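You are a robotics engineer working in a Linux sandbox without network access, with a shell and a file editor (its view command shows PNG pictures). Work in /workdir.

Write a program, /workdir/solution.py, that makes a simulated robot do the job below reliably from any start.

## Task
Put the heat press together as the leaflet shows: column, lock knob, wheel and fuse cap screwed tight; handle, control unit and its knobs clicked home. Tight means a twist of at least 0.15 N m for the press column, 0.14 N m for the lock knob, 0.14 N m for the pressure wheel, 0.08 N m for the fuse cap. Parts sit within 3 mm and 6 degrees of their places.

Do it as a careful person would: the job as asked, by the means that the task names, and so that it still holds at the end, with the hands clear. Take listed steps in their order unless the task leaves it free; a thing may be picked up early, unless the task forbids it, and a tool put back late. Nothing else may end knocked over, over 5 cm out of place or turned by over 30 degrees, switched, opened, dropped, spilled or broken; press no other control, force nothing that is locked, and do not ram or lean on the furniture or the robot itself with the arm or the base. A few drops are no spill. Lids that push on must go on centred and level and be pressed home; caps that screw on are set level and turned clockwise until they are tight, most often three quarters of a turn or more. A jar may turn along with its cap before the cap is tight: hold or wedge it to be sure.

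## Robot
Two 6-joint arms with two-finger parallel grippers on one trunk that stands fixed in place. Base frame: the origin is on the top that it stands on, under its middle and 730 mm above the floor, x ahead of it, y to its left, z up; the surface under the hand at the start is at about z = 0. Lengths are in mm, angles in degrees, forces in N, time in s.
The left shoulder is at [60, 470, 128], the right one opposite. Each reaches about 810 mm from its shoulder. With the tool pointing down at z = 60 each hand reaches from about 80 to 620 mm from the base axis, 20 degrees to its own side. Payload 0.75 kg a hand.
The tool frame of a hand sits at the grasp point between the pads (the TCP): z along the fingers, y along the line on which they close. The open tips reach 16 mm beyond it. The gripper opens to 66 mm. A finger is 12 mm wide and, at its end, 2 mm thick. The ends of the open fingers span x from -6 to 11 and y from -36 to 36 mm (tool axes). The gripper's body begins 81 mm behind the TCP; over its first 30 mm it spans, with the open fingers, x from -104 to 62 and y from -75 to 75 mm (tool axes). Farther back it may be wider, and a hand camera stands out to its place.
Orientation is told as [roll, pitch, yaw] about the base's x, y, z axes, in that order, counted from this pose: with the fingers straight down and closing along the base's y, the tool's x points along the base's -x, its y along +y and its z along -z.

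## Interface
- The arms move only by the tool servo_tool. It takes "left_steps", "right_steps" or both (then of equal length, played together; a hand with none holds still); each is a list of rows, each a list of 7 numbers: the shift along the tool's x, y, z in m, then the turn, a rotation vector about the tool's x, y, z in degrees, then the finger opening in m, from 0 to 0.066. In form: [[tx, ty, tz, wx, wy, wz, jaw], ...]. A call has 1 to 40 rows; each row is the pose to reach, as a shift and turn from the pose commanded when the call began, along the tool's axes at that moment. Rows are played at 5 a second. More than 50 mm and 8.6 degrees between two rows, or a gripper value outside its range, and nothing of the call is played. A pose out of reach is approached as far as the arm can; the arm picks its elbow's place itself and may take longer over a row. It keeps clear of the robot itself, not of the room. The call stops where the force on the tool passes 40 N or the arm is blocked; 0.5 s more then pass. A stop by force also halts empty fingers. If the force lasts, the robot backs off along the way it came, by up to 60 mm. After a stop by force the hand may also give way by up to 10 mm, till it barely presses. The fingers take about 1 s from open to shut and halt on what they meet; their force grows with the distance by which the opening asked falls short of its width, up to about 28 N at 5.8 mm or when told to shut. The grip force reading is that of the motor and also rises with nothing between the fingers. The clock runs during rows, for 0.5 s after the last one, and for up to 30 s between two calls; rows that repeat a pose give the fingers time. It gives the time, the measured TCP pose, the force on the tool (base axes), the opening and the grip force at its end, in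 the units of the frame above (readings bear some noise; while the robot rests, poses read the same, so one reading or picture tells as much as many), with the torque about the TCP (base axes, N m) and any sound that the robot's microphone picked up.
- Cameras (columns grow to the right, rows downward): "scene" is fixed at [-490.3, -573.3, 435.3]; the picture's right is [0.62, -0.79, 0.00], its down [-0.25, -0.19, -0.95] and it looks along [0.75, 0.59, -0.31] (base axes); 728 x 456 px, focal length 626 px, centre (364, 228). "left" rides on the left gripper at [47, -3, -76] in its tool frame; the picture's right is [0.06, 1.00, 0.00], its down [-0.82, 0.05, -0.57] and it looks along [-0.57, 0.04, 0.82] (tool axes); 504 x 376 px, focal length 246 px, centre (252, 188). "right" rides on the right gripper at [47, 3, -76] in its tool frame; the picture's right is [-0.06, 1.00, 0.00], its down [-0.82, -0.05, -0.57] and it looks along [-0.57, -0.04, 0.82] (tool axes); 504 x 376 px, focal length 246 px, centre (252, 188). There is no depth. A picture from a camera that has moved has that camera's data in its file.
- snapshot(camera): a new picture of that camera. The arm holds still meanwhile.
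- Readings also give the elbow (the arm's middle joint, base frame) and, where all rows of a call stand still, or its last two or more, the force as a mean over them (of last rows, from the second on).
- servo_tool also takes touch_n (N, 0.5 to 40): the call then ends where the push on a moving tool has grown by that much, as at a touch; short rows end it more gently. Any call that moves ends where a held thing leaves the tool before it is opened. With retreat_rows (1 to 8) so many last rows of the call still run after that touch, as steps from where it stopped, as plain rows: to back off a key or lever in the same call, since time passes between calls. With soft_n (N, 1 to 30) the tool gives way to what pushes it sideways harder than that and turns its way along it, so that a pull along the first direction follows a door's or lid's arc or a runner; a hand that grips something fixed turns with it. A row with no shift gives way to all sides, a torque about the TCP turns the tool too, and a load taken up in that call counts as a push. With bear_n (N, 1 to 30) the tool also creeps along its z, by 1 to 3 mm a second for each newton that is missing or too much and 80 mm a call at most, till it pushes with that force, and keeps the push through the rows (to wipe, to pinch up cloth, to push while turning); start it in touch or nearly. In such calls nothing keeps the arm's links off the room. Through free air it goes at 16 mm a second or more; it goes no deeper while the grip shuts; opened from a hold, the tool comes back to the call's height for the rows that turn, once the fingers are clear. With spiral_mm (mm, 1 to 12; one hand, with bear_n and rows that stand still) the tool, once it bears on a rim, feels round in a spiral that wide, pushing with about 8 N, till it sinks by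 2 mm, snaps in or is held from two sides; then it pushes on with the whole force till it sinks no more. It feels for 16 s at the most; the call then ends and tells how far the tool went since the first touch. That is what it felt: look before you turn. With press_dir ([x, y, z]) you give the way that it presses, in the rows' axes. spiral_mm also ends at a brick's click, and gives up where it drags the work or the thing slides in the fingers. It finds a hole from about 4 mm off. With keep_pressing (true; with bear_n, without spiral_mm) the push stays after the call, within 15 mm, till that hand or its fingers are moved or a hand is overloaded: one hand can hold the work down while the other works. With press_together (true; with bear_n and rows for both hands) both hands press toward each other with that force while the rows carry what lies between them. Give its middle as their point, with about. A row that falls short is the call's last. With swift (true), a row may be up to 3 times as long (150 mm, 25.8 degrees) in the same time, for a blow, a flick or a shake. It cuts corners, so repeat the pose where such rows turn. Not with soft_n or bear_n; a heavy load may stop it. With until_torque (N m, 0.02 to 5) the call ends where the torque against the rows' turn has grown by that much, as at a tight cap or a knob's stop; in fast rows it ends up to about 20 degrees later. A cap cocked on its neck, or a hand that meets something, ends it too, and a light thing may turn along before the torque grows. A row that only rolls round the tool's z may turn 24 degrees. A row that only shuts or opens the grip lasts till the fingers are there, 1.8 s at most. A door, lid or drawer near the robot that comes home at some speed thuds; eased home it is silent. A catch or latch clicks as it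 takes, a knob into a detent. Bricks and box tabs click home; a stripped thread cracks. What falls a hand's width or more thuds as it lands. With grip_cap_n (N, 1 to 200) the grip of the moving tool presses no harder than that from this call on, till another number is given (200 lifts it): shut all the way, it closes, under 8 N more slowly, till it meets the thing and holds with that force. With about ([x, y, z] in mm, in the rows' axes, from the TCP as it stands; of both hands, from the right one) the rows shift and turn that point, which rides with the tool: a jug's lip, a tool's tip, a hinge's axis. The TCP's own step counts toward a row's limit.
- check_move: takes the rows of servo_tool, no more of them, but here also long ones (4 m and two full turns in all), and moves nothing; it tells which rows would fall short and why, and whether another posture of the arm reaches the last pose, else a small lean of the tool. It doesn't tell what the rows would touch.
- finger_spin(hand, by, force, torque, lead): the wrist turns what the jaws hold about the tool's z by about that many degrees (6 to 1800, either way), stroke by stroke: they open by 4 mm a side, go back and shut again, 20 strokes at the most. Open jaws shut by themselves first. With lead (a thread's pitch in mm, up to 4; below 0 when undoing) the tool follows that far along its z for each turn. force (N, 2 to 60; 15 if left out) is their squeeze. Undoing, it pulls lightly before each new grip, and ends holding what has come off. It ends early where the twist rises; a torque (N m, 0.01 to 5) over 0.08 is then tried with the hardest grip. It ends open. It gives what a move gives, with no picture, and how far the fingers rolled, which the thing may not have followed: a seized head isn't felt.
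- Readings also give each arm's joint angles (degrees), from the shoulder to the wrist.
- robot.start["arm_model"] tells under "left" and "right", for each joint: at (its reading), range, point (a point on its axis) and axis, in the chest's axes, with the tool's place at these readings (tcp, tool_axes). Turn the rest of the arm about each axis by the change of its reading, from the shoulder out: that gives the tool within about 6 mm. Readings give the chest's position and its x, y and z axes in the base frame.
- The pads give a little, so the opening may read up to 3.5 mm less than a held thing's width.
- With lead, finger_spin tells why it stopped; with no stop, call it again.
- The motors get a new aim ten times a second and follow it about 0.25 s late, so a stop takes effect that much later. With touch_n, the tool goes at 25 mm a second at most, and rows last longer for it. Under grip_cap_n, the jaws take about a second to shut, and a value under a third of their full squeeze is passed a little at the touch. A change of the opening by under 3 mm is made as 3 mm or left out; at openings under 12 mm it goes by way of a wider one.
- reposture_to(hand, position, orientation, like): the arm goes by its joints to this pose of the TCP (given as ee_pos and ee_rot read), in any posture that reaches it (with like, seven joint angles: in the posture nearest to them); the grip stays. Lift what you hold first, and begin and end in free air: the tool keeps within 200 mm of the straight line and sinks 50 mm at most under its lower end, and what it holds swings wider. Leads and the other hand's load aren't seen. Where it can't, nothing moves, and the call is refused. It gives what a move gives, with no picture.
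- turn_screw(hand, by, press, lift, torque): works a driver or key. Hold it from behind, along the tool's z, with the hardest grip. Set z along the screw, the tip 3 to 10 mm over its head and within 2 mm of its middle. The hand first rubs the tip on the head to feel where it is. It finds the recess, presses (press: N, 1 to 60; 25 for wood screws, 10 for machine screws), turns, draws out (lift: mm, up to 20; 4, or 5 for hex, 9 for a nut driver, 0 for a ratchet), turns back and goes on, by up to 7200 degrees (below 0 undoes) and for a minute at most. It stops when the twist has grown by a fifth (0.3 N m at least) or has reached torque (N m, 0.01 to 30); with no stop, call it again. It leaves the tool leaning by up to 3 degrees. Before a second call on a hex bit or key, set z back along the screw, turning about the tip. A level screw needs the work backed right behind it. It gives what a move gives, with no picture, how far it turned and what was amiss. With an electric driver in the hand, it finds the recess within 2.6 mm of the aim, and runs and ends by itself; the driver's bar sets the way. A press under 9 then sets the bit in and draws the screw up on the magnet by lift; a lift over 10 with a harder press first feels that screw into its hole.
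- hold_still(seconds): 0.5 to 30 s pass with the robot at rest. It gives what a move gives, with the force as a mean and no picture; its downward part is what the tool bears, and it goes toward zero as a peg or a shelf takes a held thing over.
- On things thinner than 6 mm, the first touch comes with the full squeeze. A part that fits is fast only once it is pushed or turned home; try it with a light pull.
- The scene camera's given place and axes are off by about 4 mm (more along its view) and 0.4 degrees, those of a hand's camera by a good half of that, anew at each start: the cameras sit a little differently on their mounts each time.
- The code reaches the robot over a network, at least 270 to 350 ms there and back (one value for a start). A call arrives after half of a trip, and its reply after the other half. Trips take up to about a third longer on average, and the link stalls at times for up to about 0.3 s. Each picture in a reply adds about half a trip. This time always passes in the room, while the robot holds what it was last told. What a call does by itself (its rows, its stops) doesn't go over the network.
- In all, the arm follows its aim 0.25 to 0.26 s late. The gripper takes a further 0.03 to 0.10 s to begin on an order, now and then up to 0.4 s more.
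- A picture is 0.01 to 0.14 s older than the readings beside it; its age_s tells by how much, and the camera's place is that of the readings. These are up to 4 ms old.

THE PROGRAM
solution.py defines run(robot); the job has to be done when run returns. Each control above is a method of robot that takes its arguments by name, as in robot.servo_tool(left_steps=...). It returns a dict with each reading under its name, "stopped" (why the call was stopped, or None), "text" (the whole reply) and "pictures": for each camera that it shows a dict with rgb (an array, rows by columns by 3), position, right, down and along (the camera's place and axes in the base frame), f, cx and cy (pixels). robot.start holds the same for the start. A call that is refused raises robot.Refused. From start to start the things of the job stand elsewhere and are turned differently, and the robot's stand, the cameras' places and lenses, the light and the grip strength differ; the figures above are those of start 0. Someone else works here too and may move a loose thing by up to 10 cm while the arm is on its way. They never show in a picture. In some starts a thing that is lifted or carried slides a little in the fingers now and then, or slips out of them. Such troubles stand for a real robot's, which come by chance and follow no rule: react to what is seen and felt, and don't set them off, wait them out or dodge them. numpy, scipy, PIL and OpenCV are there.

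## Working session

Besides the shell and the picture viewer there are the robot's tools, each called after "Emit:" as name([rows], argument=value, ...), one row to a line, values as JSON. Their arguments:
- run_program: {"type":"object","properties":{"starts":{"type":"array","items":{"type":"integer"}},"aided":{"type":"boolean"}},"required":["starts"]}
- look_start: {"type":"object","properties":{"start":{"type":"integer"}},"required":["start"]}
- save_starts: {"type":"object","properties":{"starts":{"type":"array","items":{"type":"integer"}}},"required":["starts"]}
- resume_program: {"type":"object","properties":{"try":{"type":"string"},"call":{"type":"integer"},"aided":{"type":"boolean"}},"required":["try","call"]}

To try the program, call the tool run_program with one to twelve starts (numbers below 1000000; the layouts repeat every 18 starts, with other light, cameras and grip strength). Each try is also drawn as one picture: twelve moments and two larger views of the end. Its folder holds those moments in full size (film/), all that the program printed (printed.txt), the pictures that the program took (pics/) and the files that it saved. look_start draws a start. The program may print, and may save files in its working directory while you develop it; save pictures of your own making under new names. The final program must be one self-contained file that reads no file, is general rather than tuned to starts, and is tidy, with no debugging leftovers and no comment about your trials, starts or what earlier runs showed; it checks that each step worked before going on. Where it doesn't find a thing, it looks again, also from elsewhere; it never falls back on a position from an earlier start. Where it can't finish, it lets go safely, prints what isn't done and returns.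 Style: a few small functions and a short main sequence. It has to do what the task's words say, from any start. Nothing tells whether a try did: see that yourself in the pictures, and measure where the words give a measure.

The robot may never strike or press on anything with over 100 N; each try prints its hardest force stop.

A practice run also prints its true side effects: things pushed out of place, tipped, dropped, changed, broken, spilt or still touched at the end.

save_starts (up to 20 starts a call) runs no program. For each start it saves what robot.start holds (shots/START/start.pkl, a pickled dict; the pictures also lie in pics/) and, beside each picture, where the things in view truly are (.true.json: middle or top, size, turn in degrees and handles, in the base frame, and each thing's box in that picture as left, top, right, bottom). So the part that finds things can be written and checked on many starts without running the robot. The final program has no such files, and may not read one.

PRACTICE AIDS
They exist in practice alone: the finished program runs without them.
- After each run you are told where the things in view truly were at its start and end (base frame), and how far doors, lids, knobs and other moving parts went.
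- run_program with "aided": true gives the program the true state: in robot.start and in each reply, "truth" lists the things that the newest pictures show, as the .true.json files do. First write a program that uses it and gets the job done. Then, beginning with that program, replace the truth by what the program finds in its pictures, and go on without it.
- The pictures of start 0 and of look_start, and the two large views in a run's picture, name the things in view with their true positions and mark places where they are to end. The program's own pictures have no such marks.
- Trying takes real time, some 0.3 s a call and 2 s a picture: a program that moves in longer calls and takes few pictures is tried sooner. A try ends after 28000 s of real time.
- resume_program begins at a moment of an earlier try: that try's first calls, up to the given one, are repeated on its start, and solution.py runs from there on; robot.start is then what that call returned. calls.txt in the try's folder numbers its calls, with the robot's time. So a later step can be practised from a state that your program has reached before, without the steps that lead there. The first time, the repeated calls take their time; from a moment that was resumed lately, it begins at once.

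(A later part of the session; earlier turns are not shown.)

```bash
cd /workdir && cat src/f_scene.py src/g_plan.py
```

```text
# ---------------------------------------------------------------- where things are

SIGHT_SIGMAS = (.25, .25, .4, .2, .2, .15)


class Scene:
    """The parts' poses and the arms' errors, kept together in one Kalman filter."""

    def __init__(self, robot):
        self.hands = left, right = [Hand(robot, side) for side in SIGN]
        left.other, right.other = right, left
        self.poses, self.fixtures, self.fitted = {}, [(ROOM, np.eye(4))], [BASE]
        self.in_stand, self.fast = {part for part in PARTS if part.stand}, set()
        self.slots = {hand: 18 * k + np.arange(18) for k, hand in enumerate(self.hands)}
        self.slots.update({part: 36 + 6 * k + np.arange(6) for k, part in enumerate(PARTS)})
        self.covariance = np.diag(np.r_[ERROR_SIGMAS, ERROR_SIGMAS, np.zeros(6 * len(PARTS))] ** 2)

    def shape(self, part):
        return part.shape + list(part.stand) * (part in self.in_stand)

    def placed(self, but=None):
        return self.fixtures + [(self.shape(part), frame)
                                for part, frame in self.poses.items() if part is not but]

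    def loosen(self, thing, covariance):
        self.covariance[np.ix_(self.slots[thing], self.slots[thing])] += covariance

    def put(self, part, frame, sigmas):
        """Takes a part to be at a pose, whatever was known of it before."""
        self.poses[part] = frame
        self.covariance[self.slots[part]] = self.covariance[:, self.slots[part]] = 0
        self.loosen(part, spread(sigmas, frame))

    def shake(self, parts, pivot, sigmas):
        """Allows for the parts having slid and turned about the pivot as one."""
        effect = np.zeros((len(self.covariance), 3))
        for part in parts:
            frame = self.poses[part]
            moves = np.vstack([np.eye(6)[:2], np.r_[np.cross(UP, frame[:3, 3] - pivot) * RAD, UP]])
            effect[self.slots[part]] = (moves @ np.kron(np.eye(2), frame[:3, :3])).T * sigmas
        self.covariance += effect @ effect.T

    def disturb(self):
        """After a touch the press may have slid on the table, and its arm swung on the column."""
        self.shake(self.fitted, self.poses[BASE][:3, 3], (1.5, 1.5, .7))
        if ARM in self.fitted:
            swinging = [part for part in (HEAD, SPRING, ARM, WHEEL, ROD, GRIP) if part in self.fitted]
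            self.shake(swinging, self.poses[COLUMN][:3, 3], (.2, .2, 3))
            self.shake([HEAD], self.poses[HEAD][:3, 3], (.3, .3, 3))
        elif HEAD in self.fitted:
            self.shake([HEAD], self.poses[HEAD][:3, 3], (1.5, 1.5, 1))

    def seat(self, part):
        """Where a part belongs, going by where the parts that carry it are now."""
        frame = self.poses[part.carrier] @ part.seat
        place, along = frame[:3, 3], frame[:3, 0]
        if part is ARM:
            column, post = (apply(self.poses[each], each.top - 15 * UP)[:2] for each in (COLUMN, HEAD))
            along = unit(column - post)
            place = np.r_[column - ARM_HOLE[0] * along, place[2]]
        return pose(place) @ turn(z=heading(along))

    def miss(self, part):
        """The twist from a part's seat to where it is."""
        frame = inverse(self.seat(part)) @ self.poses[part]
        spin = turn(z=-heading(frame[:3, 0])) if part.turns > 4 else \
            max(part.spins, key=lambda spin: np.trace(frame @ spin))
        return to_twist(frame @ spin)

    def correct(self, jacobian, doubt, guess, result):
        """Spreads what a fit found over all that is estimated."""
        gain = np.linalg.solve(doubt, jacobian @ self.covariance).T
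        step = gain @ to_twist(inverse(guess) @ result.pose)
        left = np.linalg.inv(np.linalg.inv(doubt) + result.information)
        self.covariance -= gain @ (doubt - left) @ gain.T
        self.covariance = (self.covariance + self.covariance.T) / 2
        for hand in self.hands:
            hand.errors = hand.errors + step[self.slots[hand]]
        for part, frame in self.poses.items():
            self.poses[part] = frame @ from_twist(step[self.slots[part]])

    def sight_fingers(self, view):
        """Fixes the camera's place on the gripper from where the picture shows the fingertips."""
        hand, tool = view.hand, view.tool
        view.hidden[:] = 1
        view.hidden[90:240, 70:-70] = 0
        jacobian = np.zeros((6, len(self.covariance)))
        jacobian[:, self.slots[hand][12:]] = -hand.error_jacobian(view.q, tool)[:, 12:]
        doubt = jacobian @ self.covariance @ jacobian.T + spread((.3, .3, .4, .2, .2, .2))
        result = fit(view, [finger(side, view.opening) for side in (1, -1)], tool, doubt)
        if result.quality > .6:
            self.correct(jacobian, doubt, tool, result)
        view.hidden = view.finger_mask()
        return result.quality > .6

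    def sight(self, view, part, learn=True):
        """Looks for a part near where it should be and, if it is there, learns from that."""
        hand, guess = view.hand, self.poses[part]
        jacobian = np.zeros((6, len(self.covariance)))
        jacobian[:, self.slots[part]] = np.eye(6)
        jacobian[:, self.slots[hand]] = -hand.error_jacobian(view.q, guess)
        eye = (inverse(guess) @ view.camera)[:3, 3]
        depth = np.r_[eye * norm(eye) * .6 / (view.focal * part.size[0]), 0, 0, 0]
        doubt = jacobian @ self.covariance @ jacobian.T + spread(SIGHT_SIGMAS) + np.outer(depth, depth)
        others = self.placed(but=part)
        if hand.load:
            others.append((hand.load.shape, view.tool @ hand.grasp))
        result = fit(view, self.shape(part), guess, doubt, others)
        if result.good and learn:
            self.correct(jacobian, doubt, guess, result)
        if learn: seen(self, view, part, guess, result)  #D
        return result


# ---------------------------------------------------------------- keeping clear

BLOCKED = 1000.
GRAZING = 150.
# What it costs to come within so many cells of a thing and so many mm below its top.
MARGINS, DEPTHS, MARGIN_COSTS = (0, 0, 1, 3, 7), np.c_[[13, 0, 0, 0, 0]], np.array([BLOCKED, GRAZING, 30, 5, 1.5])
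OWN_SPACE = [(at[:2], 118, 155) for at in SHOULDER.values()] + [(np.zeros(2), 85, 900)]
PARKED = {side: shift(300, at[1], 260) @ TOOL_DOWN for side, at in SHOULDER.items()}


class Relief:
    """How high things stand on each cell of 2 mm, and within a few margins round it."""

    def __init__(self, scene, but=None):
        self.heights = np.zeros((900, 550), np.float32)
        hulls = [apply(frame, solid.corners) for shape, frame in scene.placed(but) for solid in shape]
        for hull in sorted(hulls, key=lambda hull: hull[:, 2].max()):
            outline, top = cv2.convexHull(self.cells(hull)), hull[:, 2].max()
            cv2.fillConvexPoly(self.heights, outline, top)
            if top > 80 and cv2.contourArea(outline) < 25:      # a spike could slip between points
                cv2.polylines(self.heights, [outline], True, top, 3)
        self.layers = np.array([
            cv2.dilate(self.heights, cv2.getStructuringElement(cv2.MORPH_ELLIPSE, (2 * k + 1,) * 2))
            for k in MARGINS])

    @staticmethod
    def cells(points):
        return np.clip((points[:, :2] + (200, 900)) / 2, 0, (549, 899)).round().astype(np.int32)

    def under(self, points):
        x, y = self.cells(points).T
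        return self.heights[y, x]

    def cost(self, points):
        """Nothing for points in the open, BLOCKED and more if any is deep in a thing."""
        x, y = self.cells(points).T
        inside = (self.layers[:, y, x] > points[:, 2] + DEPTHS).sum(1)
        return MARGIN_COSTS @ ((inside > 0) + inside / 20)


def lattice(xs, ys, zs):
    return np.array(list(product(xs, ys, zs)), float)


GRIPPER_BODY = np.vstack([
    lattice(np.linspace(-32, 32, 7), np.linspace(-78, 78, 16), (-76, -95, -112)),
    lattice(np.linspace(-110, -40, 8), np.linspace(-28, 28, 6), (-74, -100, -140)),
    lattice(np.linspace(36, 70, 4), np.linspace(-22, 22, 5), (-62, -85, -105)),
    lattice(np.linspace(-38, 38, 5), np.linspace(-38, 38, 5), range(-130, -231, -20))])
FOREARM_BODY = lattice((-28, 28), np.linspace(-28, 28, 4), range(0, 281, 20))
ELBOW_BODY = lattice([-130], (-45, 45), [310])


def hand_points(opening):
    """Points all over the hand, in the tool's frame."""
    x, y, z = lattice(np.linspace(0, 1, 5), (0, .5, 1), (0, .08, .17, .3, .45, .6, .8, 1)).T
    blade = np.c_[-3 - 23 * z + x * (14 + 38 * z), opening / 2 + 7 * z + y * (2 + 28 * z), 15 - 78 * z]
    return np.vstack([blade, blade * (1, -1, 1), GRIPPER_BODY])


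def arm_points(hand, q, points):
    """Where points of the hand, and the links behind it, are in a posture."""
    frames = hand.frames(q)
    return np.vstack([apply(frames[-1], points), apply(frames[2], FOREARM_BODY), apply(frames[1], ELBOW_BODY)])


def crowding(points):
    """How far points reach into the space that the robot may keep free round its feet and its mast."""
    return max(((radius - norm(points[:, :2] - at, axis=1)) * (points[:, 2] < height)).max(initial=0)
               for at, radius, height in OWN_SPACE)


def raised(hand, q, height):
    """The posture with the hand so much higher, and drawn in if the arm is too short for that."""
    frames = joint_frames(hand.side, q)
    wrist = frames[4, :3, 3] - SHOULDER[hand.side]
    top = min(wrist[2] + height, max(wrist[2], 520))
    share = min(np.sqrt(max(585, norm(wrist)) ** 2 - top ** 2) / norm(wrist[:2]), 1)
    return np.clip(joint_angles(hand.side, pose(np.r_[share * wrist[:2], top] - wrist) @ frames[-1]), *JOINT_RANGE)


def swing(scene, hand, tool):
    """Swings the hand to a pose, raised and turned into the open on the way as far as things call for."""
    relief, goal, points = Relief(scene), hand.posture(tool), hand_points(max(hand.width, hand.jaw))
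    if hand.load:
        points = np.vstack([points, apply(hand.grasp, hand.load.cloud)])

    def risk(start, end):
        swept = [arm_points(hand, q, points) for q in hand.between(start, end, 15)]
        return sum(relief.cost(each) + .05 * relief.cost(each - 15 * UP) + crowding(each) for each in swept)

    def ways_out(q):
        for height in (0, 30, 70, 120, 190, 280):
            top = raised(hand, q, height)
            turned = np.r_[np.clip(top[0], 10, 60), top[1:]]
            yield (cost := risk(q, top) + height / 50), [q, top]
            if turned[0] != top[0]:
                yield cost + risk(top, turned) + 2, [q, top, turned]
            if cost > GRAZING and height > 30:
                low, aslant = raised(hand, q, 30), (top + turned) / 2
                yield risk(q, low) + risk(low, aslant) + height / 50, [q, low, aslant]

    routes = [(up + down, out, back) for (up, out), (down, back) in product(ways_out(hand.q), ways_out(goal))]
    least = np.inf
    for cost, out, back in sorted(routes, key=lambda route: route[0]):
        if cost < least and cost + (crossing := risk(out[-1], back[-1])) < least:
            least, danger, stops = cost + crossing, crossing, out + back[::-1]
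    if least > 100: P("   travel risk", least, danger)  #D
    if danger > BLOCKED or not within_range(goal):
        hand.shunned += [hand.q, goal]
        raise Trouble(f"the {hand.side} hand has no free way")
    scene.loosen(hand, np.diag(DRIFT_SIGMAS ** 2))
    if hand.follow([q for leg in zip(stops, stops[1:]) for q in hand.between(*leg)] or [goal]):
        hand.shunned.append(goal)
        raise Trouble(f"the {hand.side} hand was stopped on its way")


def park(scene, hand):
    if norm((hand.tool - PARKED[hand.side])[:3, 3]) > 50:
        swing(scene, hand, PARKED[hand.side])


def travel(scene, hand, tool):
    """Takes one hand to a pose, once the other is out of its way."""
    park(scene, hand.other)
    swing(scene, hand, tool)


# ---------------------------------------------------------------- choosing grasps and views

DETOUR_COST = 70.
SIGHT_LINE = rotation((0, -17, 0))[:, 2]


@dataclass(order=True)
class Plan:
    """A hand, a part's pose in its tool frame, and the part's poses where it is taken and left."""
    cost: float
    hand: Hand = field(compare=False)
    grasp: np.ndarray = field(compare=False)
    source: np.ndarray = field(compare=False)
    goal: np.ndarray = field(compare=False, default=None)
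    checks: tuple = field(compare=False, default=())        # what the robot has yet to agree to


def best_of(plans):
    """The cheapest plan that the robot agrees to."""
    usable = sorted(plan for plan in plans if plan.cost < BLOCKED)
    return next((plan for plan in usable if all(check() for check in plan.checks)), Plan(np.inf, None, None, None))


def grasps(part, leans):
    """A part's poses in the frame of a tool that leans from its axis, each with how far off its middle that grips."""
    sides = (0, 90) if part is HEAD else (0, 180) if part.turns == 1 else (0,)
    offsets = (0, -25, 25) if part.long and part is not HEAD else (0,)
    return [(inverse(shift(offset, 0, part.hold + 2 * abs(np.sin(lean * RAD))) @ turn(z=side) @ turn(y=-lean)
                     @ TOOL_DOWN @ pose(-PAD_POINT)), abs(offset))
            for offset, side, lean in product(offsets, sides, leans)]


def headroom(part, frame):
    """How far the hand must rise from its grip to be clear of a part."""
    return apply(frame, part.corners)[:, 2].max() - apply(frame, part.hold * UP)[2] + 25


def stance_cost(hand, relief, tool, points, rise):
    """How awkward it is for the hand to come down to a pose from so far above it."""
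    if tool[2, 2] > .1 or abs(tool[2, 1]) > .45 or not comfortable(low := hand.posture(tool)):
        return np.inf
    high = hand.posture(shift(z=rise) @ tool)
    if not comfortable(high) or np.abs(high - low).max() > 60:
        return np.inf
    body = arm_points(hand, low, points)
    by_mast = low[0] > 70 and relief.cost(arm_points(hand, raised(hand, low, 180), points)) > GRAZING
    setbacks = by_mast + sum(np.abs(high - q).max() < 25 for q in hand.shunned)
    return (relief.cost(body) + crowding(body) / 3 + angle_between(tool[:3, 2], -UP) / 2 + 50 * setbacks
            + 100 * abs(tool[2, 1]) + abs(low[3]) / 8 + abs(low[5]) / 30 + max(55 - high[2], 0) / 2)


def stances(scene, relief, part, frame, rise=0):
    """For each hand and grasp, the best few ways round to handle a part at this pose."""
    points, rise = hand_points(part.opening), max(rise, headroom(part, frame))

    def allowed(hand, tool):
        nearest = min((at - tool[:2, 3] for at, _, _ in OWN_SPACE), key=norm)
        tools = [shift(*5 * unit(nearest), z) @ tool for z in (rise, rise / 2, -3)]
        return not crowding(apply(tool, points)) or hand.allows(tools, part.opening)

    def stance(hand, grasp, offset, spun):
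        tool = spun @ inverse(grasp)
        return Plan(stance_cost(hand, relief, tool, points, rise) + 6 * offset, hand, grasp, spun,
                    checks=(cache(partial(allowed, hand, tool)),))

    return [sorted(stance(hand, *each, frame @ spin) for spin in part.spins)[:4]
            for hand in scene.hands for each in grasps(part, range(-130, 131, 10))]


def link(takes, leaves, care):
    """The best move between two poses, from their stances; care weighs the second one."""
    return best_of(Plan(take.cost + care * leave.cost, take.hand, take.grasp, take.source, leave.source,
                        take.checks + leave.checks)
                   for ways in zip(takes, leaves) for take, leave in product(*ways))


def attitudes(part):
    """The ways in which a part may rest on a level surface, upright first."""
    sides = [turn(y=90)] if part.turns > 4 else [turn(x=90), turn(x=-90)][:3 - part.turns]
    lying = [side @ pose(-part.top / 2) for side in sides]
    return [np.eye(4)] + [shift(z=-apply(each, part.corners)[:, 2].min()) @ each for each in lying]


def resting_places(relief, part, frame):
    """Free level places for a part, upright or lying as it does, that are nearest to both arms."""
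    spots = sorted(lattice(range(100, 480, 15), range(-270, 271, 15), [0]),
                   key=lambda spot: max(norm(spot - at) for at in SHOULDER.values()) + max(170 - norm(spot), 0))
    rests = [(np.eye(4), yaw) for yaw in range(0, 360 // part.turns, 30)]
    if frame[2, 2] < .5:
        lying = max(attitudes(part), key=lambda attitude: attitude[2, :3] @ frame[2, :3])
        rests += [(lying, yaw) for yaw in range(0, 360, 60)]
    for attitude, yaw in rests:
        reaches, taken = np.ptp(apply(attitude, part.corners), axis=0)[:2] / 2 + 12, []
        footprint = lattice(*(np.linspace(-reach, reach, int(reach)) for reach in reaches), [0])
        for spot in spots:
            if len(taken) < 4 and all(norm(spot - other) > 70 for other in taken):
                ground = relief.under(apply(pose(spot) @ turn(z=yaw), footprint))
                if np.ptp(ground) < 1 and ground[0] < 15:
                    taken.append(spot)
                    yield pose(spot + ground[0] * UP) @ turn(z=yaw) @ attitude


def plan_move(scene, part):
    """The next move of a part, and whether that ends at its seat rather than at a change of grip."""
    relief = Relief(scene, but=part)
    takes = stances(scene, relief, part, scene.poses[part])
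    fits = stances(scene, relief, part, shift(z=part.rest) @ scene.seat(part), part.entry - part.rest + 18)
    best = direct = link(takes, fits, 2)
    if direct.cost > DETOUR_COST + 40:
        for place in resting_places(relief, part, scene.poses[part]):
            rests = stances(scene, relief, part, place)
            detour = link(takes, rests, 1)
            detour.cost += link(rests, fits, 2).cost + DETOUR_COST
            best = min(best, detour)
    if best.cost > BLOCKED:
        raise Trouble(f"neither hand can take the {part.name} to its place")
    return best, best is direct


def plan_strokes(scene, part):
    """The hand, grasp and run of headings that allow the longest clockwise stroke on a part."""
    plans, relief, points = [], Relief(scene, but=part), hand_points(part.opening)
    axis = pose(scene.seat(part)[:3, 3])
    for hand, (grasp, _) in product(scene.hands, grasps(part, range(0, 50, 10))):
        headings = heading(axis[:3, 3] - SHOULDER[hand.side]) + np.arange(161, -162, -7)
        for free, run in groupby(headings, lambda angle: GRAZING > stance_cost(
                hand, relief, axis @ turn(z=angle) @ inverse(grasp), points, headroom(part, axis))):
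            run = list(run)
            plans.append((free * len(run) / (20 + angle_between(grasp[:3, 2], -UP)), hand, grasp, run))
    merit, *plan = max(plans, key=lambda plan: plan[0])
    if not merit:
        raise Trouble(f"neither hand can turn the {part.name}")
    return plan


def plan_press(scene, part):
    """The hand and the pose in which its closed fingertips stand best on top of a part."""
    relief, points = Relief(scene, but=part), hand_points(0)
    spot = (20, 18 * (CAP in scene.fitted), 47) if part is UNIT else part.top
    top = pose(apply(scene.seat(part), spot))
    tools = [top @ turn(z=angle) @ turn(y=-lean) @ TOOL_DOWN @ pose(-FINGERTIP)
             for angle, lean in product(range(0, 360, 15), range(0, 60, 10))]
    plan = min(Plan(stance_cost(hand, relief, tool, points, part.rest + 25), hand, None, tool)
               for hand, tool in product(scene.hands, tools))
    if plan.cost > BLOCKED:
        raise Trouble(f"neither hand can press the {part.name}")
    return plan.hand, plan.source


def facing(hand, target, distance, lean, spin, roll=0):
    """The tool's pose in which its camera has the target in view, in front of the fingers."""
    return (pose(target) @ turn(z=heading(target - SHOULDER[hand.side])) @ turn(y=-lean) @ turn(x=roll)
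            @ turn(z=spin) @ TOOL_DOWN @ pose(-hand.mount[:3, 3] - distance * SIGHT_LINE))


def viewpoints(scene, target, distance):
    """Stances from which a hand's camera sees the target from different sides, the handiest first."""
    plans, relief, points = [], Relief(scene), hand_points(66)
    for hand, lean, spin, roll in product(scene.hands, (-40, -20, 0, 20, 40, 55), range(-150, 151, 30), (0, 20)):
        tool = facing(hand, target, distance, lean, spin, roll * SIGN[hand.side])
        sunk = apply(tool, points) - 15 * UP
        cost = stance_cost(hand, relief, tool, points, 0) + relief.cost(sunk) + 10 * crowding(sunk) + roll
        plans.append(Plan(cost + np.abs(hand.posture(tool) - hand.q).sum() / 12, hand, None, tool))
    used = []
    for plan in sorted(plans):
        along = plan.source[:3, :3] @ SIGHT_LINE
        if plan.cost < GRAZING + 30 and all(angle_between(along, other) > 20 for other in used):
            used.append(along)
            yield plan.hand, plan.source
```

```bash
cd /workdir && cat src/h_work.py src/i_find.py src/j_main.py
```

```text
# ---------------------------------------------------------------- taking and leaving parts

def sight_load(scene, hand, view):
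    """Measures how the held part sits in the fingers, where it may have slid down or swung."""
    part, others, grasp = hand.load, scene.placed(), pose(-PAD_POINT) @ hand.grasp
    lever = np.array([to_twist(inverse(grasp) @ from_twist(step) @ grasp) for step in np.eye(6)]).T

    def attempt(drop=0., swung=0.):
        guess = shift(z=-drop) @ view.tool @ pose(PAD_POINT) @ turn(y=swung) @ grasp
        doubt = lever @ spread((.2, .5, .15, .7, 4 if swung else 1.5, .5)) @ lever.T
        return fit(view, part.shape, guess, doubt + spread((0, 0, drop / 10, 0, 0, 0), guess), others)

    if not hand.grips(part):
        raise Trouble(f"the {part.name} is not between the fingers")
    if part is PAD:     # the grip squashes its outline
        return
    result, slid = attempt(), [attempt(2.5), attempt(5)]
    if part.size.max() > 60 and result.quality < .75:
        slid += [attempt(drop) for drop in np.arange(10, part.top[2] - part.hold + 8, 5)]
        slid += [attempt(swung=angle) for angle in (-9, 9)]
    slid = max(slid, key=lambda each: each.quality * each.good)
    if slid.good and slid.quality > result.quality + .1 + 4 / slid.count:
        P("   SLID", result.quality, slid.quality)  #D
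        result = slid
    seen(scene, view, part, view.tool @ hand.grasp, result, "load")  #D
    if result.good:
        hand.grasp = inverse(view.tool) @ result.pose


def take_hold(scene, part, plan):
    """Closes the fingers on a part, after a last look at where it is. Gives its pose in the tool."""
    hand, to_tool = plan.hand, inverse(scene.poses[part]) @ plan.source @ inverse(plan.grasp)
    hand.jaw = part.opening
    travel(scene, hand, shift(z=headroom(part, plan.source)) @ scene.poses[part] @ to_tool)
    if not scene.sight(hand.look(), part).good:
        raise Trouble(f"the {part.name} is not where it was")
    tool = scene.poses[part] @ to_tool
    hand.hover(shift(z=headroom(part, plan.source) - 14) @ tool, 0, PAD_POINT, 1.2)
    if hand.line(shift(z=3) @ tool, pace=3) or (hand.tool - tool)[2, 3] > 8:
        hand.shunned.append(hand.q)
        raise Trouble(f"the fingers do not get down round the {part.name}")
    hand.settle(apply(tool, PAD_POINT), PAD_POINT, .8)
    hand.dip((hand.tool - tool)[2, 3])
    scene.sight(hand.look(), part)
    P("   at grasp", to_twist(inverse(scene.poses[part] @ to_tool) @ hand.tool))  #D
    hand.set_jaw(0, grip_cap_n=part.squeeze)
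    P("   width", hand.width)  #D
    if not hand.grips(part):
        raise Trouble(f"the fingers missed the {part.name}")
    miss = to_twist(inverse(hand.tool @ pose(PAD_POINT)) @ scene.poses[part] @ to_tool @ pose(PAD_POINT))
    centred = from_twist(miss * (1, 0, 1, 0, 1, 0))     # the fingers square the part between them
    return pose(PAD_POINT) @ centred @ pose(-PAD_POINT) @ plan.grasp


def pick(scene, part, plan):
    hand = plan.hand
    hand.grasp, hand.load = take_hold(scene, part, plan), part
    if part in scene.in_stand:
        scene.fixtures.append((part.stand, scene.poses[part]))
        scene.in_stand.remove(part)
    hand.source = hand.tool @ hand.grasp
    del scene.poses[part]
    hand.line(shift(z=30) @ hand.tool, pace=8)
    sight_load(scene, hand, hand.look())


def lower(scene, hand, goal, start, end):
    """Lowers the load from a height above a pose to another, and tells at which height it stuck."""
    part = hand.load
    reach = .3 * part.size[0] * part.long
    ends, mouth = [(-reach, 0, 0), (reach, 0, 0)], ARM_HOLE * (part is ARM)

    def height():
        if part.long:       # a long part swings in the fingers if one of its ends catches
            sight_load(scene, hand, hand.look())
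        return (apply(hand.tool @ hand.grasp, [*ends, mouth]) - apply(goal, [*ends, mouth]))[:, 2].max()

    hand.hover(shift(z=start) @ goal @ inverse(hand.grasp), 6, apply(hand.grasp, mouth), .35)
    slack = 2.2 if part is ARM else 3
    wanted = max(start - 2 * slack, end)
    hand.dip((apply(hand.tool @ hand.grasp, mouth) - apply(goal, mouth))[2] - wanted)
    reached = height()
    P("   dipped to %.1f/%.1f" % (reached, wanted), apply(hand.tool @ hand.grasp, mouth) - apply(goal, mouth))  #D
    while reached < wanted + slack and wanted > end and not hand.clicked:
        wanted, slack = max(wanted - 8, end), 5
        hand.line(shift(z=wanted) @ goal @ inverse(hand.grasp), pace=3)
        reached = height()
    return reached


def feel_in(scene, hand, from_seat, level, end):
    """Lowers the load past a level at which it may catch, feeling round the sighted place."""
    part, bottom = hand.load, max(end, 0)
    deep_enough = bottom + np.clip((level - bottom) / 2, 2, 8)
    for attempt in range(9):
        view = hand.look()
        sight_load(scene, hand, view)
        for guide in part.bearers[::-1]:
            scene.sight(view, guide)
        aside = pose(rotation(137.5 * attempt * UP)[0] * .6 * attempt ** .5)
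        level = min(lower(scene, hand, aside @ scene.seat(part) @ from_seat, level, end), level + 2)
        P("   peck", attempt, "stuck at %.1f" % level, (hand.tool @ hand.grasp - scene.seat(part))[:3, 3], hand.force)  #D
        if level < deep_enough or hand.clicked:
            return
        hand.dip(-6)
    raise Trouble(f"the {part.name} does not go into its place")


def insert(scene, hand, goal):
    """Puts the load on its carrier."""
    part, level = hand.load, hand.load.entry - hand.load.rest
    from_seat = inverse(scene.seat(part)) @ goal
    for angle in (60, -60) if part in (PLATEN, UNIT) else ():       # held square, these hide the base
        askance = shift(z=level + 50) @ goal @ turn(z=angle) @ inverse(hand.grasp)
        if stance_cost(hand, Relief(scene), askance, hand_points(hand.width), 0) < GRAZING:
            travel(scene, hand, askance)
            scene.sight(hand.look(), BASE)
    travel(scene, hand, shift(z=level + 18) @ scene.seat(part) @ from_seat @ inverse(hand.grasp))
    if part is ARM:
        feel_in(scene, hand, from_seat, level, COLUMN_SHOULDER + 6)
    feel_in(scene, hand, from_seat, COLUMN_SHOULDER if part is ARM else level, -4)


def set_down(scene, hand, goal):
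    travel(scene, hand, shift(z=25) @ goal @ inverse(hand.grasp))
    sight_load(scene, hand, hand.look())
    lower(scene, hand, goal, 0, -4)


def let_go(scene, hand, part):
    """Opens the fingers and takes them up clear of the part."""
    if hand.load:
        scene.put(part, hand.tool @ hand.grasp, (1, 1, 1.5, 1, 1, .1 if part.turns > 4 else 1))
    hand.load = None
    hand.set_jaw(part.opening)
    hand.line(shift(z=headroom(part, scene.poses[part])) @ hand.tool, pace=15)


# ---------------------------------------------------------------- fastening

def press_home(scene, part):
    """Presses on top of a part with the closed fingertips till it clicks or, if it is the fuse, is flush."""
    hand, tool = plan_press(scene, part)
    P("   press", hand.side, "lean %.0f" % angle_between(tool[:3, 2], -UP))  #D
    hand.jaw, hand.heard, from_seat = 0, "", inverse(scene.seat(part)) @ tool
    travel(scene, hand, shift(z=part.rest + 25) @ tool)
    scene.sight(hand.look(), part.carrier)
    tool = scene.seat(part) @ from_seat
    for most in (32, 10) if part is FUSE else (32,):     # a light second touch shows that the tips didn't slip off
        hand.hover(shift(z=part.rest) @ tool, 5, FINGERTIP, .6)
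        hand.push(FINGERTIP, apply(tool, FINGERTIP) - (1 if part is FUSE else 4) * UP, most)
    P("   home", hand.clicked, (hand.tool - tool)[2, 3])  #D
    home = (hand.tool - tool)[2, 3] < 2.5 if part is FUSE else hand.clicked
    hand.line(shift(z=25) @ hand.tool)
    if not home:
        hand.shunned.append(hand.q)
        raise Trouble(f"the {part.name} does not go home")
    scene.poses[part][2, 3] = scene.seat(part)[2, 3]
    scene.fast.add(part)


def resistance(twists):
    """The last twists that were read, less the wrist's own friction."""
    return np.array(twists[-4:]) - np.clip(np.median(twists), .03, .08)


def screw_tight(scene, part):
    """Turns a part clockwise, stroke by stroke, till the fingers slip on it."""
    hand, grasp, headings = plan_strokes(scene, part)
    P("   strokes", hand.side, angle_between(grasp[:3, 2], -UP).round(), len(headings) * 7)  #D

    def tool(angle):
        return pose(scene.poses[part][:3, 3]) @ turn(z=angle) @ inverse(grasp)

    def turn_to(angles, bear):
        hand.follow([hand.posture(tool(angle)) for angle in angles], rest=1, bear=bear)

    hand.jaw, hand.heard, twists = part.opening, "", [0.]
    travel(scene, hand, shift(z=headroom(part, scene.poses[part])) @ tool(headings[0]))
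    hand.hover(tool(headings[0]), 8, PAD_POINT, .8)
    for _ in range(int((part.rest / part.pitch + 3) * 360 / np.ptp(headings)) + 1):
        hand.settle(apply(tool(headings[0]), PAD_POINT), PAD_POINT, .6)
        if abs(above := (hand.tool - tool(headings[0]))[2, 3]) > 1:
            hand.dip(above)
        hand.set_jaw(0, grip_cap_n=part.squeeze)
        if not hand.grips(part):
            raise Trouble(f"the fingers missed the {part.name}")
        ahead = headings[1:]
        while ahead:
            count = 1 if resistance(twists)[-2:].max() > .09 else 6
            angles, ahead = ahead[:count], ahead[count:]
            scene.poses[part][2, 3] -= np.clip(scene.miss(part)[2], 0, part.pitch * 7 * len(angles) / 360)
            turn_to(angles, 3)
            twists.append(-hand.torque @ hand.tool[:3, 2])
            twisting(hand, not ahead)  #D
            if (resistance(twists) > .09).sum() > 2 and resistance(twists).max() > part.twist + .02:
                twisting(hand, True)  #D
                scene.fast.add(part)
                let_go(scene, hand, part)
                if "heard: pop" in hand.heard and not hand.clicked:
                    press_home(scene, part.carrier)
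                return
        hand.set_jaw(part.opening)
        turn_to(headings[-2::-1], 0)
    raise Trouble(f"the {part.name} does not get tight")


def square_head(scene):
    """Swings the arm and the head back over the platen, by the wheel, as often as they are off."""
    for _ in range(4):
        inspect(scene, HEAD, ARM, WHEEL, BASE)
        miss = scene.miss(HEAD)
        P("   head miss", miss)  #D
        if norm(miss[:2]) < 1.5 and abs(miss[5]) < 2.5:
            return
        plan = best_of(sum(stances(scene, Relief(scene, but=WHEEL), WHEEL, scene.poses[WHEEL]), []))
        hand, seat = plan.hand, scene.seat(HEAD)
        if plan.cost > BLOCKED:
            break
        take_hold(scene, WHEEL, plan)
        tool = seat @ turn(z=-miss[5]) @ shift(*-miss[:2]) @ inverse(seat) @ hand.tool
        hand.line(tool, pace=1.5)
        hand.settle(apply(tool, PAD_POINT), PAD_POINT, .5)
        let_go(scene, hand, WHEEL)
        scene.disturb()
    raise Trouble("the heater head does not come square over the platen")


# ---------------------------------------------------------------- finding the parts

CHART_SIZE = (320, 620)
CHART_TO_TABLE = np.array([[2., 0, -40], [0, 2, -620], [0, 0, 1]])
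CHART_CELLS = np.dstack([*np.indices(CHART_SIZE[::-1])[::-1], np.ones(CHART_SIZE[::-1])])
TELLING_COLOURS = ["teal", "black", "red", "blue", "orange", "gold", "wood"]
SEARCH_ORDER = [*TRAYS, ARM, PAD, HEAD, WHEEL, COLUMN, ROD, FUSE, TUBE, UNIT, PLATEN, TIME_KNOB, HEAT_KNOB,
                SPRING, GRIP, LOCK, CAP]       # what is found is no longer mistaken for a later one
ASKEW = (3, 3, 3, 7, 7, 4)      # the deviations of a part that may rest on an edge
FLOORS = [part.shape[0] for part in (BASE, *TRAYS)]


def colour_share(tints, colour):
    """From 0 to 1, how much rather each tint is this colour than another."""
    if colour not in TELLING_COLOURS:
        return 0 * tints[..., 0]
    light, red, blue = cv2.split(tints)
    likeness = [np.exp(-30 * np.sqrt((light - a) ** 2 + (red - b) ** 2 + (blue - c) ** 2))
                for a, b, c in tint([COLOURS[name] for name in (*TELLING_COLOURS, "pale")])]
    return likeness[TELLING_COLOURS.index(colour)] / sum(likeness)


def unexplained(scene, view):
    """The pixels that show neither the fingers nor a thing that is known."""
    covered, to_camera = view.hidden.copy(), inverse(view.camera)
    for shape, frame in scene.placed():
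        for solid in shape:
            corners = apply(to_camera @ frame, solid.corners)
            if corners[:, 2].min() > 20 and solid not in FLOORS:
                cv2.fillConvexPoly(covered, cv2.convexHull(view.pixels(corners).round().astype(np.int32)), 1)
    return 1 - covered


def chart(scene, views, height, colour):
    """What the views agree on in the level plane at a height: a colour, and the run of edges."""
    total, weights = 0, .3
    for view in views:
        lens = np.vstack([np.c_[view.focal * np.eye(2), view.centre], UP])
        plane = lens @ (inverse(view.camera) @ shift(z=height))[:3, [0, 1, 3]] @ CHART_TO_TABLE
        image, usable = (cv2.warpPerspective(each, np.linalg.inv(plane), CHART_SIZE)
                         for each in (view.image, unexplained(scene, view)))
        depth, tints = (CHART_CELLS @ plane[2]).astype(np.float32), tint(image)
        weight = cv2.erode(usable, np.ones((3, 3))) * (depth > 0) / (1 + np.square(depth / 450) ** 2)
        dx, dy = (cv2.Sobel(tints, -1, *order) / 4 for order in ((1, 0), (0, 1)))
        xx, xy, yy = channel_sum(dx * dx), channel_sum(dx * dy), channel_sum(dy * dy)
        runs = [xx - yy, 2 * xy] / (xx + yy + 6e-4)
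        total, weights = total + weight * [colour_share(tints, colour), *runs], weights + weight
    return total / weights


def stencils(outline):
    """The patterns that a thing with this outline leaves in the three layers of a chart."""
    half = int(norm(outline, axis=1).max() / 2) + 5
    inside = np.zeros((8 * half + 4,) * 2, np.float32)
    cv2.fillConvexPoly(inside, cv2.convexHull((2 * outline + 4 * half + 1.5).round().astype(np.int32)), 1)
    inside = cv2.resize(inside, None, fx=.25, fy=.25, interpolation=cv2.INTER_AREA)
    around = cv2.dilate(inside, cv2.getStructuringElement(cv2.MORPH_ELLIPSE, (7, 7))) - inside
    dy, dx = np.gradient(cv2.GaussianBlur(inside, (0, 0), .8))
    runs = np.array([dx * dx - dy * dy, 2 * dx * dy]) / (dx * dx + dy * dy).sum()
    return inside / inside.sum() - around / around.sum(), *runs


def likely_places(scene, views, shape, attitude, free):
    """Where and how turned a shape in some attitude matches the chart best, with the scores."""
    main = max(shape, key=lambda solid: np.ptp(solid.corners, axis=0).prod())
    _, y, z = apply(attitude, main.corners).T
    layers = chart(scene, views, z[y > y.max() - .01].max() + 2, main.colour)
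    corners = apply(attitude, np.vstack([solid.corners for solid in shape if solid.colour == main.colour]))
    radius = norm(corners[:, :2], axis=1).max()
    yaws = np.arange(0, 180, np.clip(220 // radius, 2, 15)) if radius > 1.1 * corners[:, 1].max() else [0]
    scores = np.array([sum(cv2.filter2D(layer, -1, stencil) for layer, stencil in
                           zip(layers, stencils(apply(turn(z=yaw), corners)[:, :2]))) for yaw in yaws])
    best = scores.max(0) * free
    peaks = (best == cv2.dilate(best, np.ones((15, 15)))) & (best > max(.25, .6 * best.max()))
    for row, column in sorted(zip(*np.nonzero(peaks)), key=lambda cell: -best[cell])[:4]:
        x, y, _ = CHART_TO_TABLE @ (column, row, 1)
        yield best[row, column], shift(x, y) @ turn(z=yaws[scores[:, row, column].argmax()])


def guesses(scene, part, views):
    """Poses at which the views suggest a part, each with its score and its deviations."""
    relief, shape = Relief(scene), part.stand if part in scene.in_stand else part.shape
    free = (relief.under(CHART_CELLS.reshape(-1, 3) @ CHART_TO_TABLE.T) < 26).reshape(CHART_SIZE[::-1])
    loose = part in LEAFLET_ORDER and part not in scene.in_stand
    for attitude in attitudes(part)[:3 if loose else 1]:
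        lying = attitude[2, 2] < .5
        for score, place in likely_places(scene, views, shape, attitude, free):
            under, *around = (relief.under(apply(place, k * apply(attitude, part.corners))) for k in (.6, 1.1, 1.3, 1.5))
            floor = np.median([*under[under < 15], 5]) * (part in LEAFLET_ORDER)
            askew = part.turns > 4 and loose and np.ptp(around) > 3
            sigmas = ASKEW if askew else (3, 3, .4, .2, .2, 4)
            ends = part.turns == 1 or (lying and not part.reversible)
            for yaw in range(0, 360, 90 if part is BASE else 180 if ends else 360):
                yield score * (.7 if lying else 1), shift(z=floor) @ place @ turn(z=yaw) @ attitude, sigmas


def best_views(views, part, frame):
    """The views that show some of a part, the most telling first."""
    def worth(view):
        corners = apply(inverse(view.camera) @ frame, part.corners)
        return view.shows(view.pixels(corners)).mean() ** 2 / corners[:, 2].mean()

    return [view for view in sorted(views, key=worth, reverse=True) if worth(view) > 2e-4]


def locate(scene, part, views):
    """Finds a part in the views, wherever and however it rests. Tells whether it is there."""
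    def merit(score, frame, sigmas):
        scene.put(part, frame, sigmas)
        fits = [scene.sight(view, part, learn=False) for view in best_views(views, part, frame)[:3]]
        quality = sum(each.quality * each.count for each in fits) / (sum(each.count for each in fits) + 20)
        judged(part, score, frame, quality)  #D
        stayed = any(norm(apply(frame, part.top / 2) - apply(each, part.top / 2)) < 10 for each in before)
        return quality * score * (quality > .45) * (1.6 if stayed else 1)

    before = [scene.poses.pop(part)] if part in scene.poses else []
    if not views:
        return False
    options = [(.35, frame, ASKEW if frame[2, 3] > 20 else (2, 2, .5, .5, .5, 2)) for frame in before]
    options += guesses(scene, part, views)
    options = [(merit(*guess), guess) for guess in options]
    scene.poses.pop(part, None)
    best, guess = max(options, key=lambda option: option[0], default=(0, None))
    judged(part)  #D
    if best:
        scene.put(part, *guess[1:])
        for view in best_views(views, part, guess[1])[:3]:
            scene.sight(view, part)
    return best > 0


def look_from(scene, hand, tool):
    hand.jaw = 66
    travel(scene, hand, tool)
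    return hand.look()


def survey(scene, swivel=0):
    """Views of the whole work area from high above."""
    postures = [np.array([waist, shoulder, elbow, 0, wrist, swivel]) for waist in (15, 45, 75)
                for shoulder, elbow, wrist in ((-11, 95, 116), (22, 62, 112))]
    return [look_from(scene, hand, hand.frames(q)[-1]) for hand in scene.hands for q in postures]


def close_views(scene, part):
    """Views of a part from nearby, each taken when it is asked for."""
    for hand, tool in viewpoints(scene, apply(scene.poses[part], part.top / 2), 125 + .6 * norm(part.size)):
        yield look_from(scene, hand, tool)


def inspect(scene, part, *others):
    """Sights a part from two sides, and the others along with it. Tells whether it is there."""
    sightings = 0
    for view in islice(close_views(scene, part), 4):
        for other in others[::-1]:
            scene.sight(view, other)
        sightings += scene.sight(view, part).good
        if sightings == 2:
            break
    return sightings > 0


def calibration_views(scene, hand, target):
    """Views of a target with the wrist in very different postures."""
    views = []
    for lean, roll, spin in ((15, 0, 0), (10, 15, -70), (15, -10, -140), (30, -20, 0), (5, -15, 70), (15, 15, 140)):
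        for more in range(0, 50, 5):
            tool = facing(hand, target, 270, lean + more, spin, roll)
            if comfortable(hand.posture(tool)) and tool[2, 3] > 160 and tool[0, 3] < 410:
                views.append(look_from(scene, hand, tool))
                break
    return views


def calibrate(scene, views):
    """Learns the arms' errors and the base's pose from views of it, in two passes."""
    prior = scene.covariance.copy()
    for view in views[::4]:
        scene.sight_fingers(view)
    if not locate(scene, BASE, views):
        return False
    for share in (.3, 1):
        scene.covariance = prior * share
        scene.put(BASE, scene.poses[BASE], (3, 3, .3, .1, .1, 1))
        for view in views[::4]:
            scene.sight_fingers(view)
        found = [view.hand for view in best_views(views, BASE, scene.poses[BASE]) if scene.sight(view, BASE).good]
    return all(found.count(hand) > 2 for hand in scene.hands)


def find_all(scene):
    """Surveys the table, tunes the arms on the base and finds the trays and the loose parts."""
    for swivel in (0, 60, -60):
        views = survey(scene, swivel)
        scene.poses.pop(BASE, None)
        for _, frame, _ in islice(guesses(scene, BASE, views), 1):
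            views += [view for hand in scene.hands[::-1] for view in calibration_views(scene, hand, frame[:3, 3])]
        if calibrate(scene, views):
            break
    else:
        raise Trouble("the base is not to be seen")
    scene.fixtures.append((LEAFLET, shift(y=scene.poses[BASE][1, 3])))
    surveyed(views)  #D
    for part in SEARCH_ORDER:
        locate(scene, part, views[:12])


def find(scene, part):
    """Makes sure from nearby where a part is; if it has gone, surveys the table for it."""
    for swivel in (0, 70, -70, 140, None):
        if part in scene.poses and locate(scene, part, list(islice(close_views(scene, part), 2))):
            return
        if swivel is not None:
            locate(scene, part, survey(scene, swivel))
    raise Trouble(f"the {part.name} is not to be seen")


# ---------------------------------------------------------------- the job

def bring(scene, part):
    """Takes a part to its seat, changing hands or grip on the way if need be."""
    for _ in range(4):
        find(scene, part)
        plan, final = plan_move(scene, part)
        hand = plan.hand
        P("#####", part.name, hand.side, "cost %.0f lean %.0f" % (plan.cost, angle_between(plan.grasp[:3, 2], -UP)), final or plan.goal[:3, 3])  #D
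        pick(scene, part, plan)
        hand.heard = ""
        (insert if final else set_down)(scene, hand, plan.goal)
        if final and part.pressed:      # the fuse only as far as the fingers can follow it
            held = part.hold * UP
            hand.push(apply(hand.grasp, held), apply(scene.seat(part), held + (10 if part is FUSE else -4) * UP))
        let_go(scene, hand, part)
        if final:
            scene.fitted.append(part)
            scene.fast |= {part} if part.pressed and hand.clicked else set()
            return
    raise Trouble(f"no grip brings the {part.name} to its place")


def check_seated(scene, part, height):
    """Looks whether a part is in its place, or no more than so high above it."""
    scene.disturb()
    scene.loosen(part, spread((.1, .1, 1.5, .1, .1, .1)))
    there, miss = inspect(scene, part, *part.bearers), scene.miss(part)
    P("   seated?", there, miss, tstr(_robot[0], part.name), tmiss(part))  #D
    if not there or norm(miss[:2]) > 3.5 or miss[2] > height + 3 or norm(miss[3:]) > 6:
        if part not in scene.fast:
            scene.fitted.remove(part)
        raise Trouble(f"the {part.name} does not sit in its place")
    middle, along = apply(scene.poses[part], part.top / 2), scene.poses[part][:3, 0]
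    scene.put(part, pose(middle - part.top / 2) @ turn(z=heading(along)), (.6, .6, .5, .4, .4, .5))


def install(scene, part):
    """Puts a part in its place and makes it fast there."""
    if part not in scene.fitted:
        bring(scene, part)
    if part is FUSE:        # in its holder it can be felt, but not seen
        return press_home(scene, part)
    if (part.pressed or part.twist) and part not in scene.fast:
        check_seated(scene, part, part.rest)
        (press_home if part.pressed else screw_tight)(scene, part)
    check_seated(scene, part, 0)


def back_off(scene):
    """Puts down what is held, and takes the hands up and away."""
    for hand in scene.hands:
        if hand.load and not hand.grips(hand.load):
            hand.load = None
        if not hand.load and norm((hand.tool - PARKED[hand.side])[:3, 3]) < 50:
            continue
        if not hand.load:
            hand.set_jaw(hand.width + 10)
        if within_range(hand.posture(shift(z=40) @ hand.tool)):
            hand.line(shift(z=40) @ hand.tool)
        if part := hand.load:
            set_down(scene, hand, hand.source)
            let_go(scene, hand, part)
        park(scene, hand)


def persist(scene, step, *arguments):
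    """Tries a step up to five times."""
    for hand in scene.hands:
        hand.shunned = []
    for attempt in range(5):
        try:
            if attempt:
                back_off(scene)
            return step(scene, *arguments)
        except Trouble as trouble:
            P("!!!!! TROUBLE", _robot[0].n, trouble)  #D
            if attempt == 4:
                raise


def run(robot):
    scene, to_do = Scene(robot), list(LEAFLET_ORDER)
    try:
        persist(scene, find_all)
        for part in LEAFLET_ORDER:
            persist(scene, install, part)
            to_do.remove(part)
            if part in (LOCK, CAP):
                persist(scene, square_head)
    except Trouble as trouble:
        print(f"Gave up: {trouble}. Not fitted: {', '.join(part.name for part in to_do) or 'nothing'}.")
    with suppress(Trouble):
        persist(scene, back_off)
```

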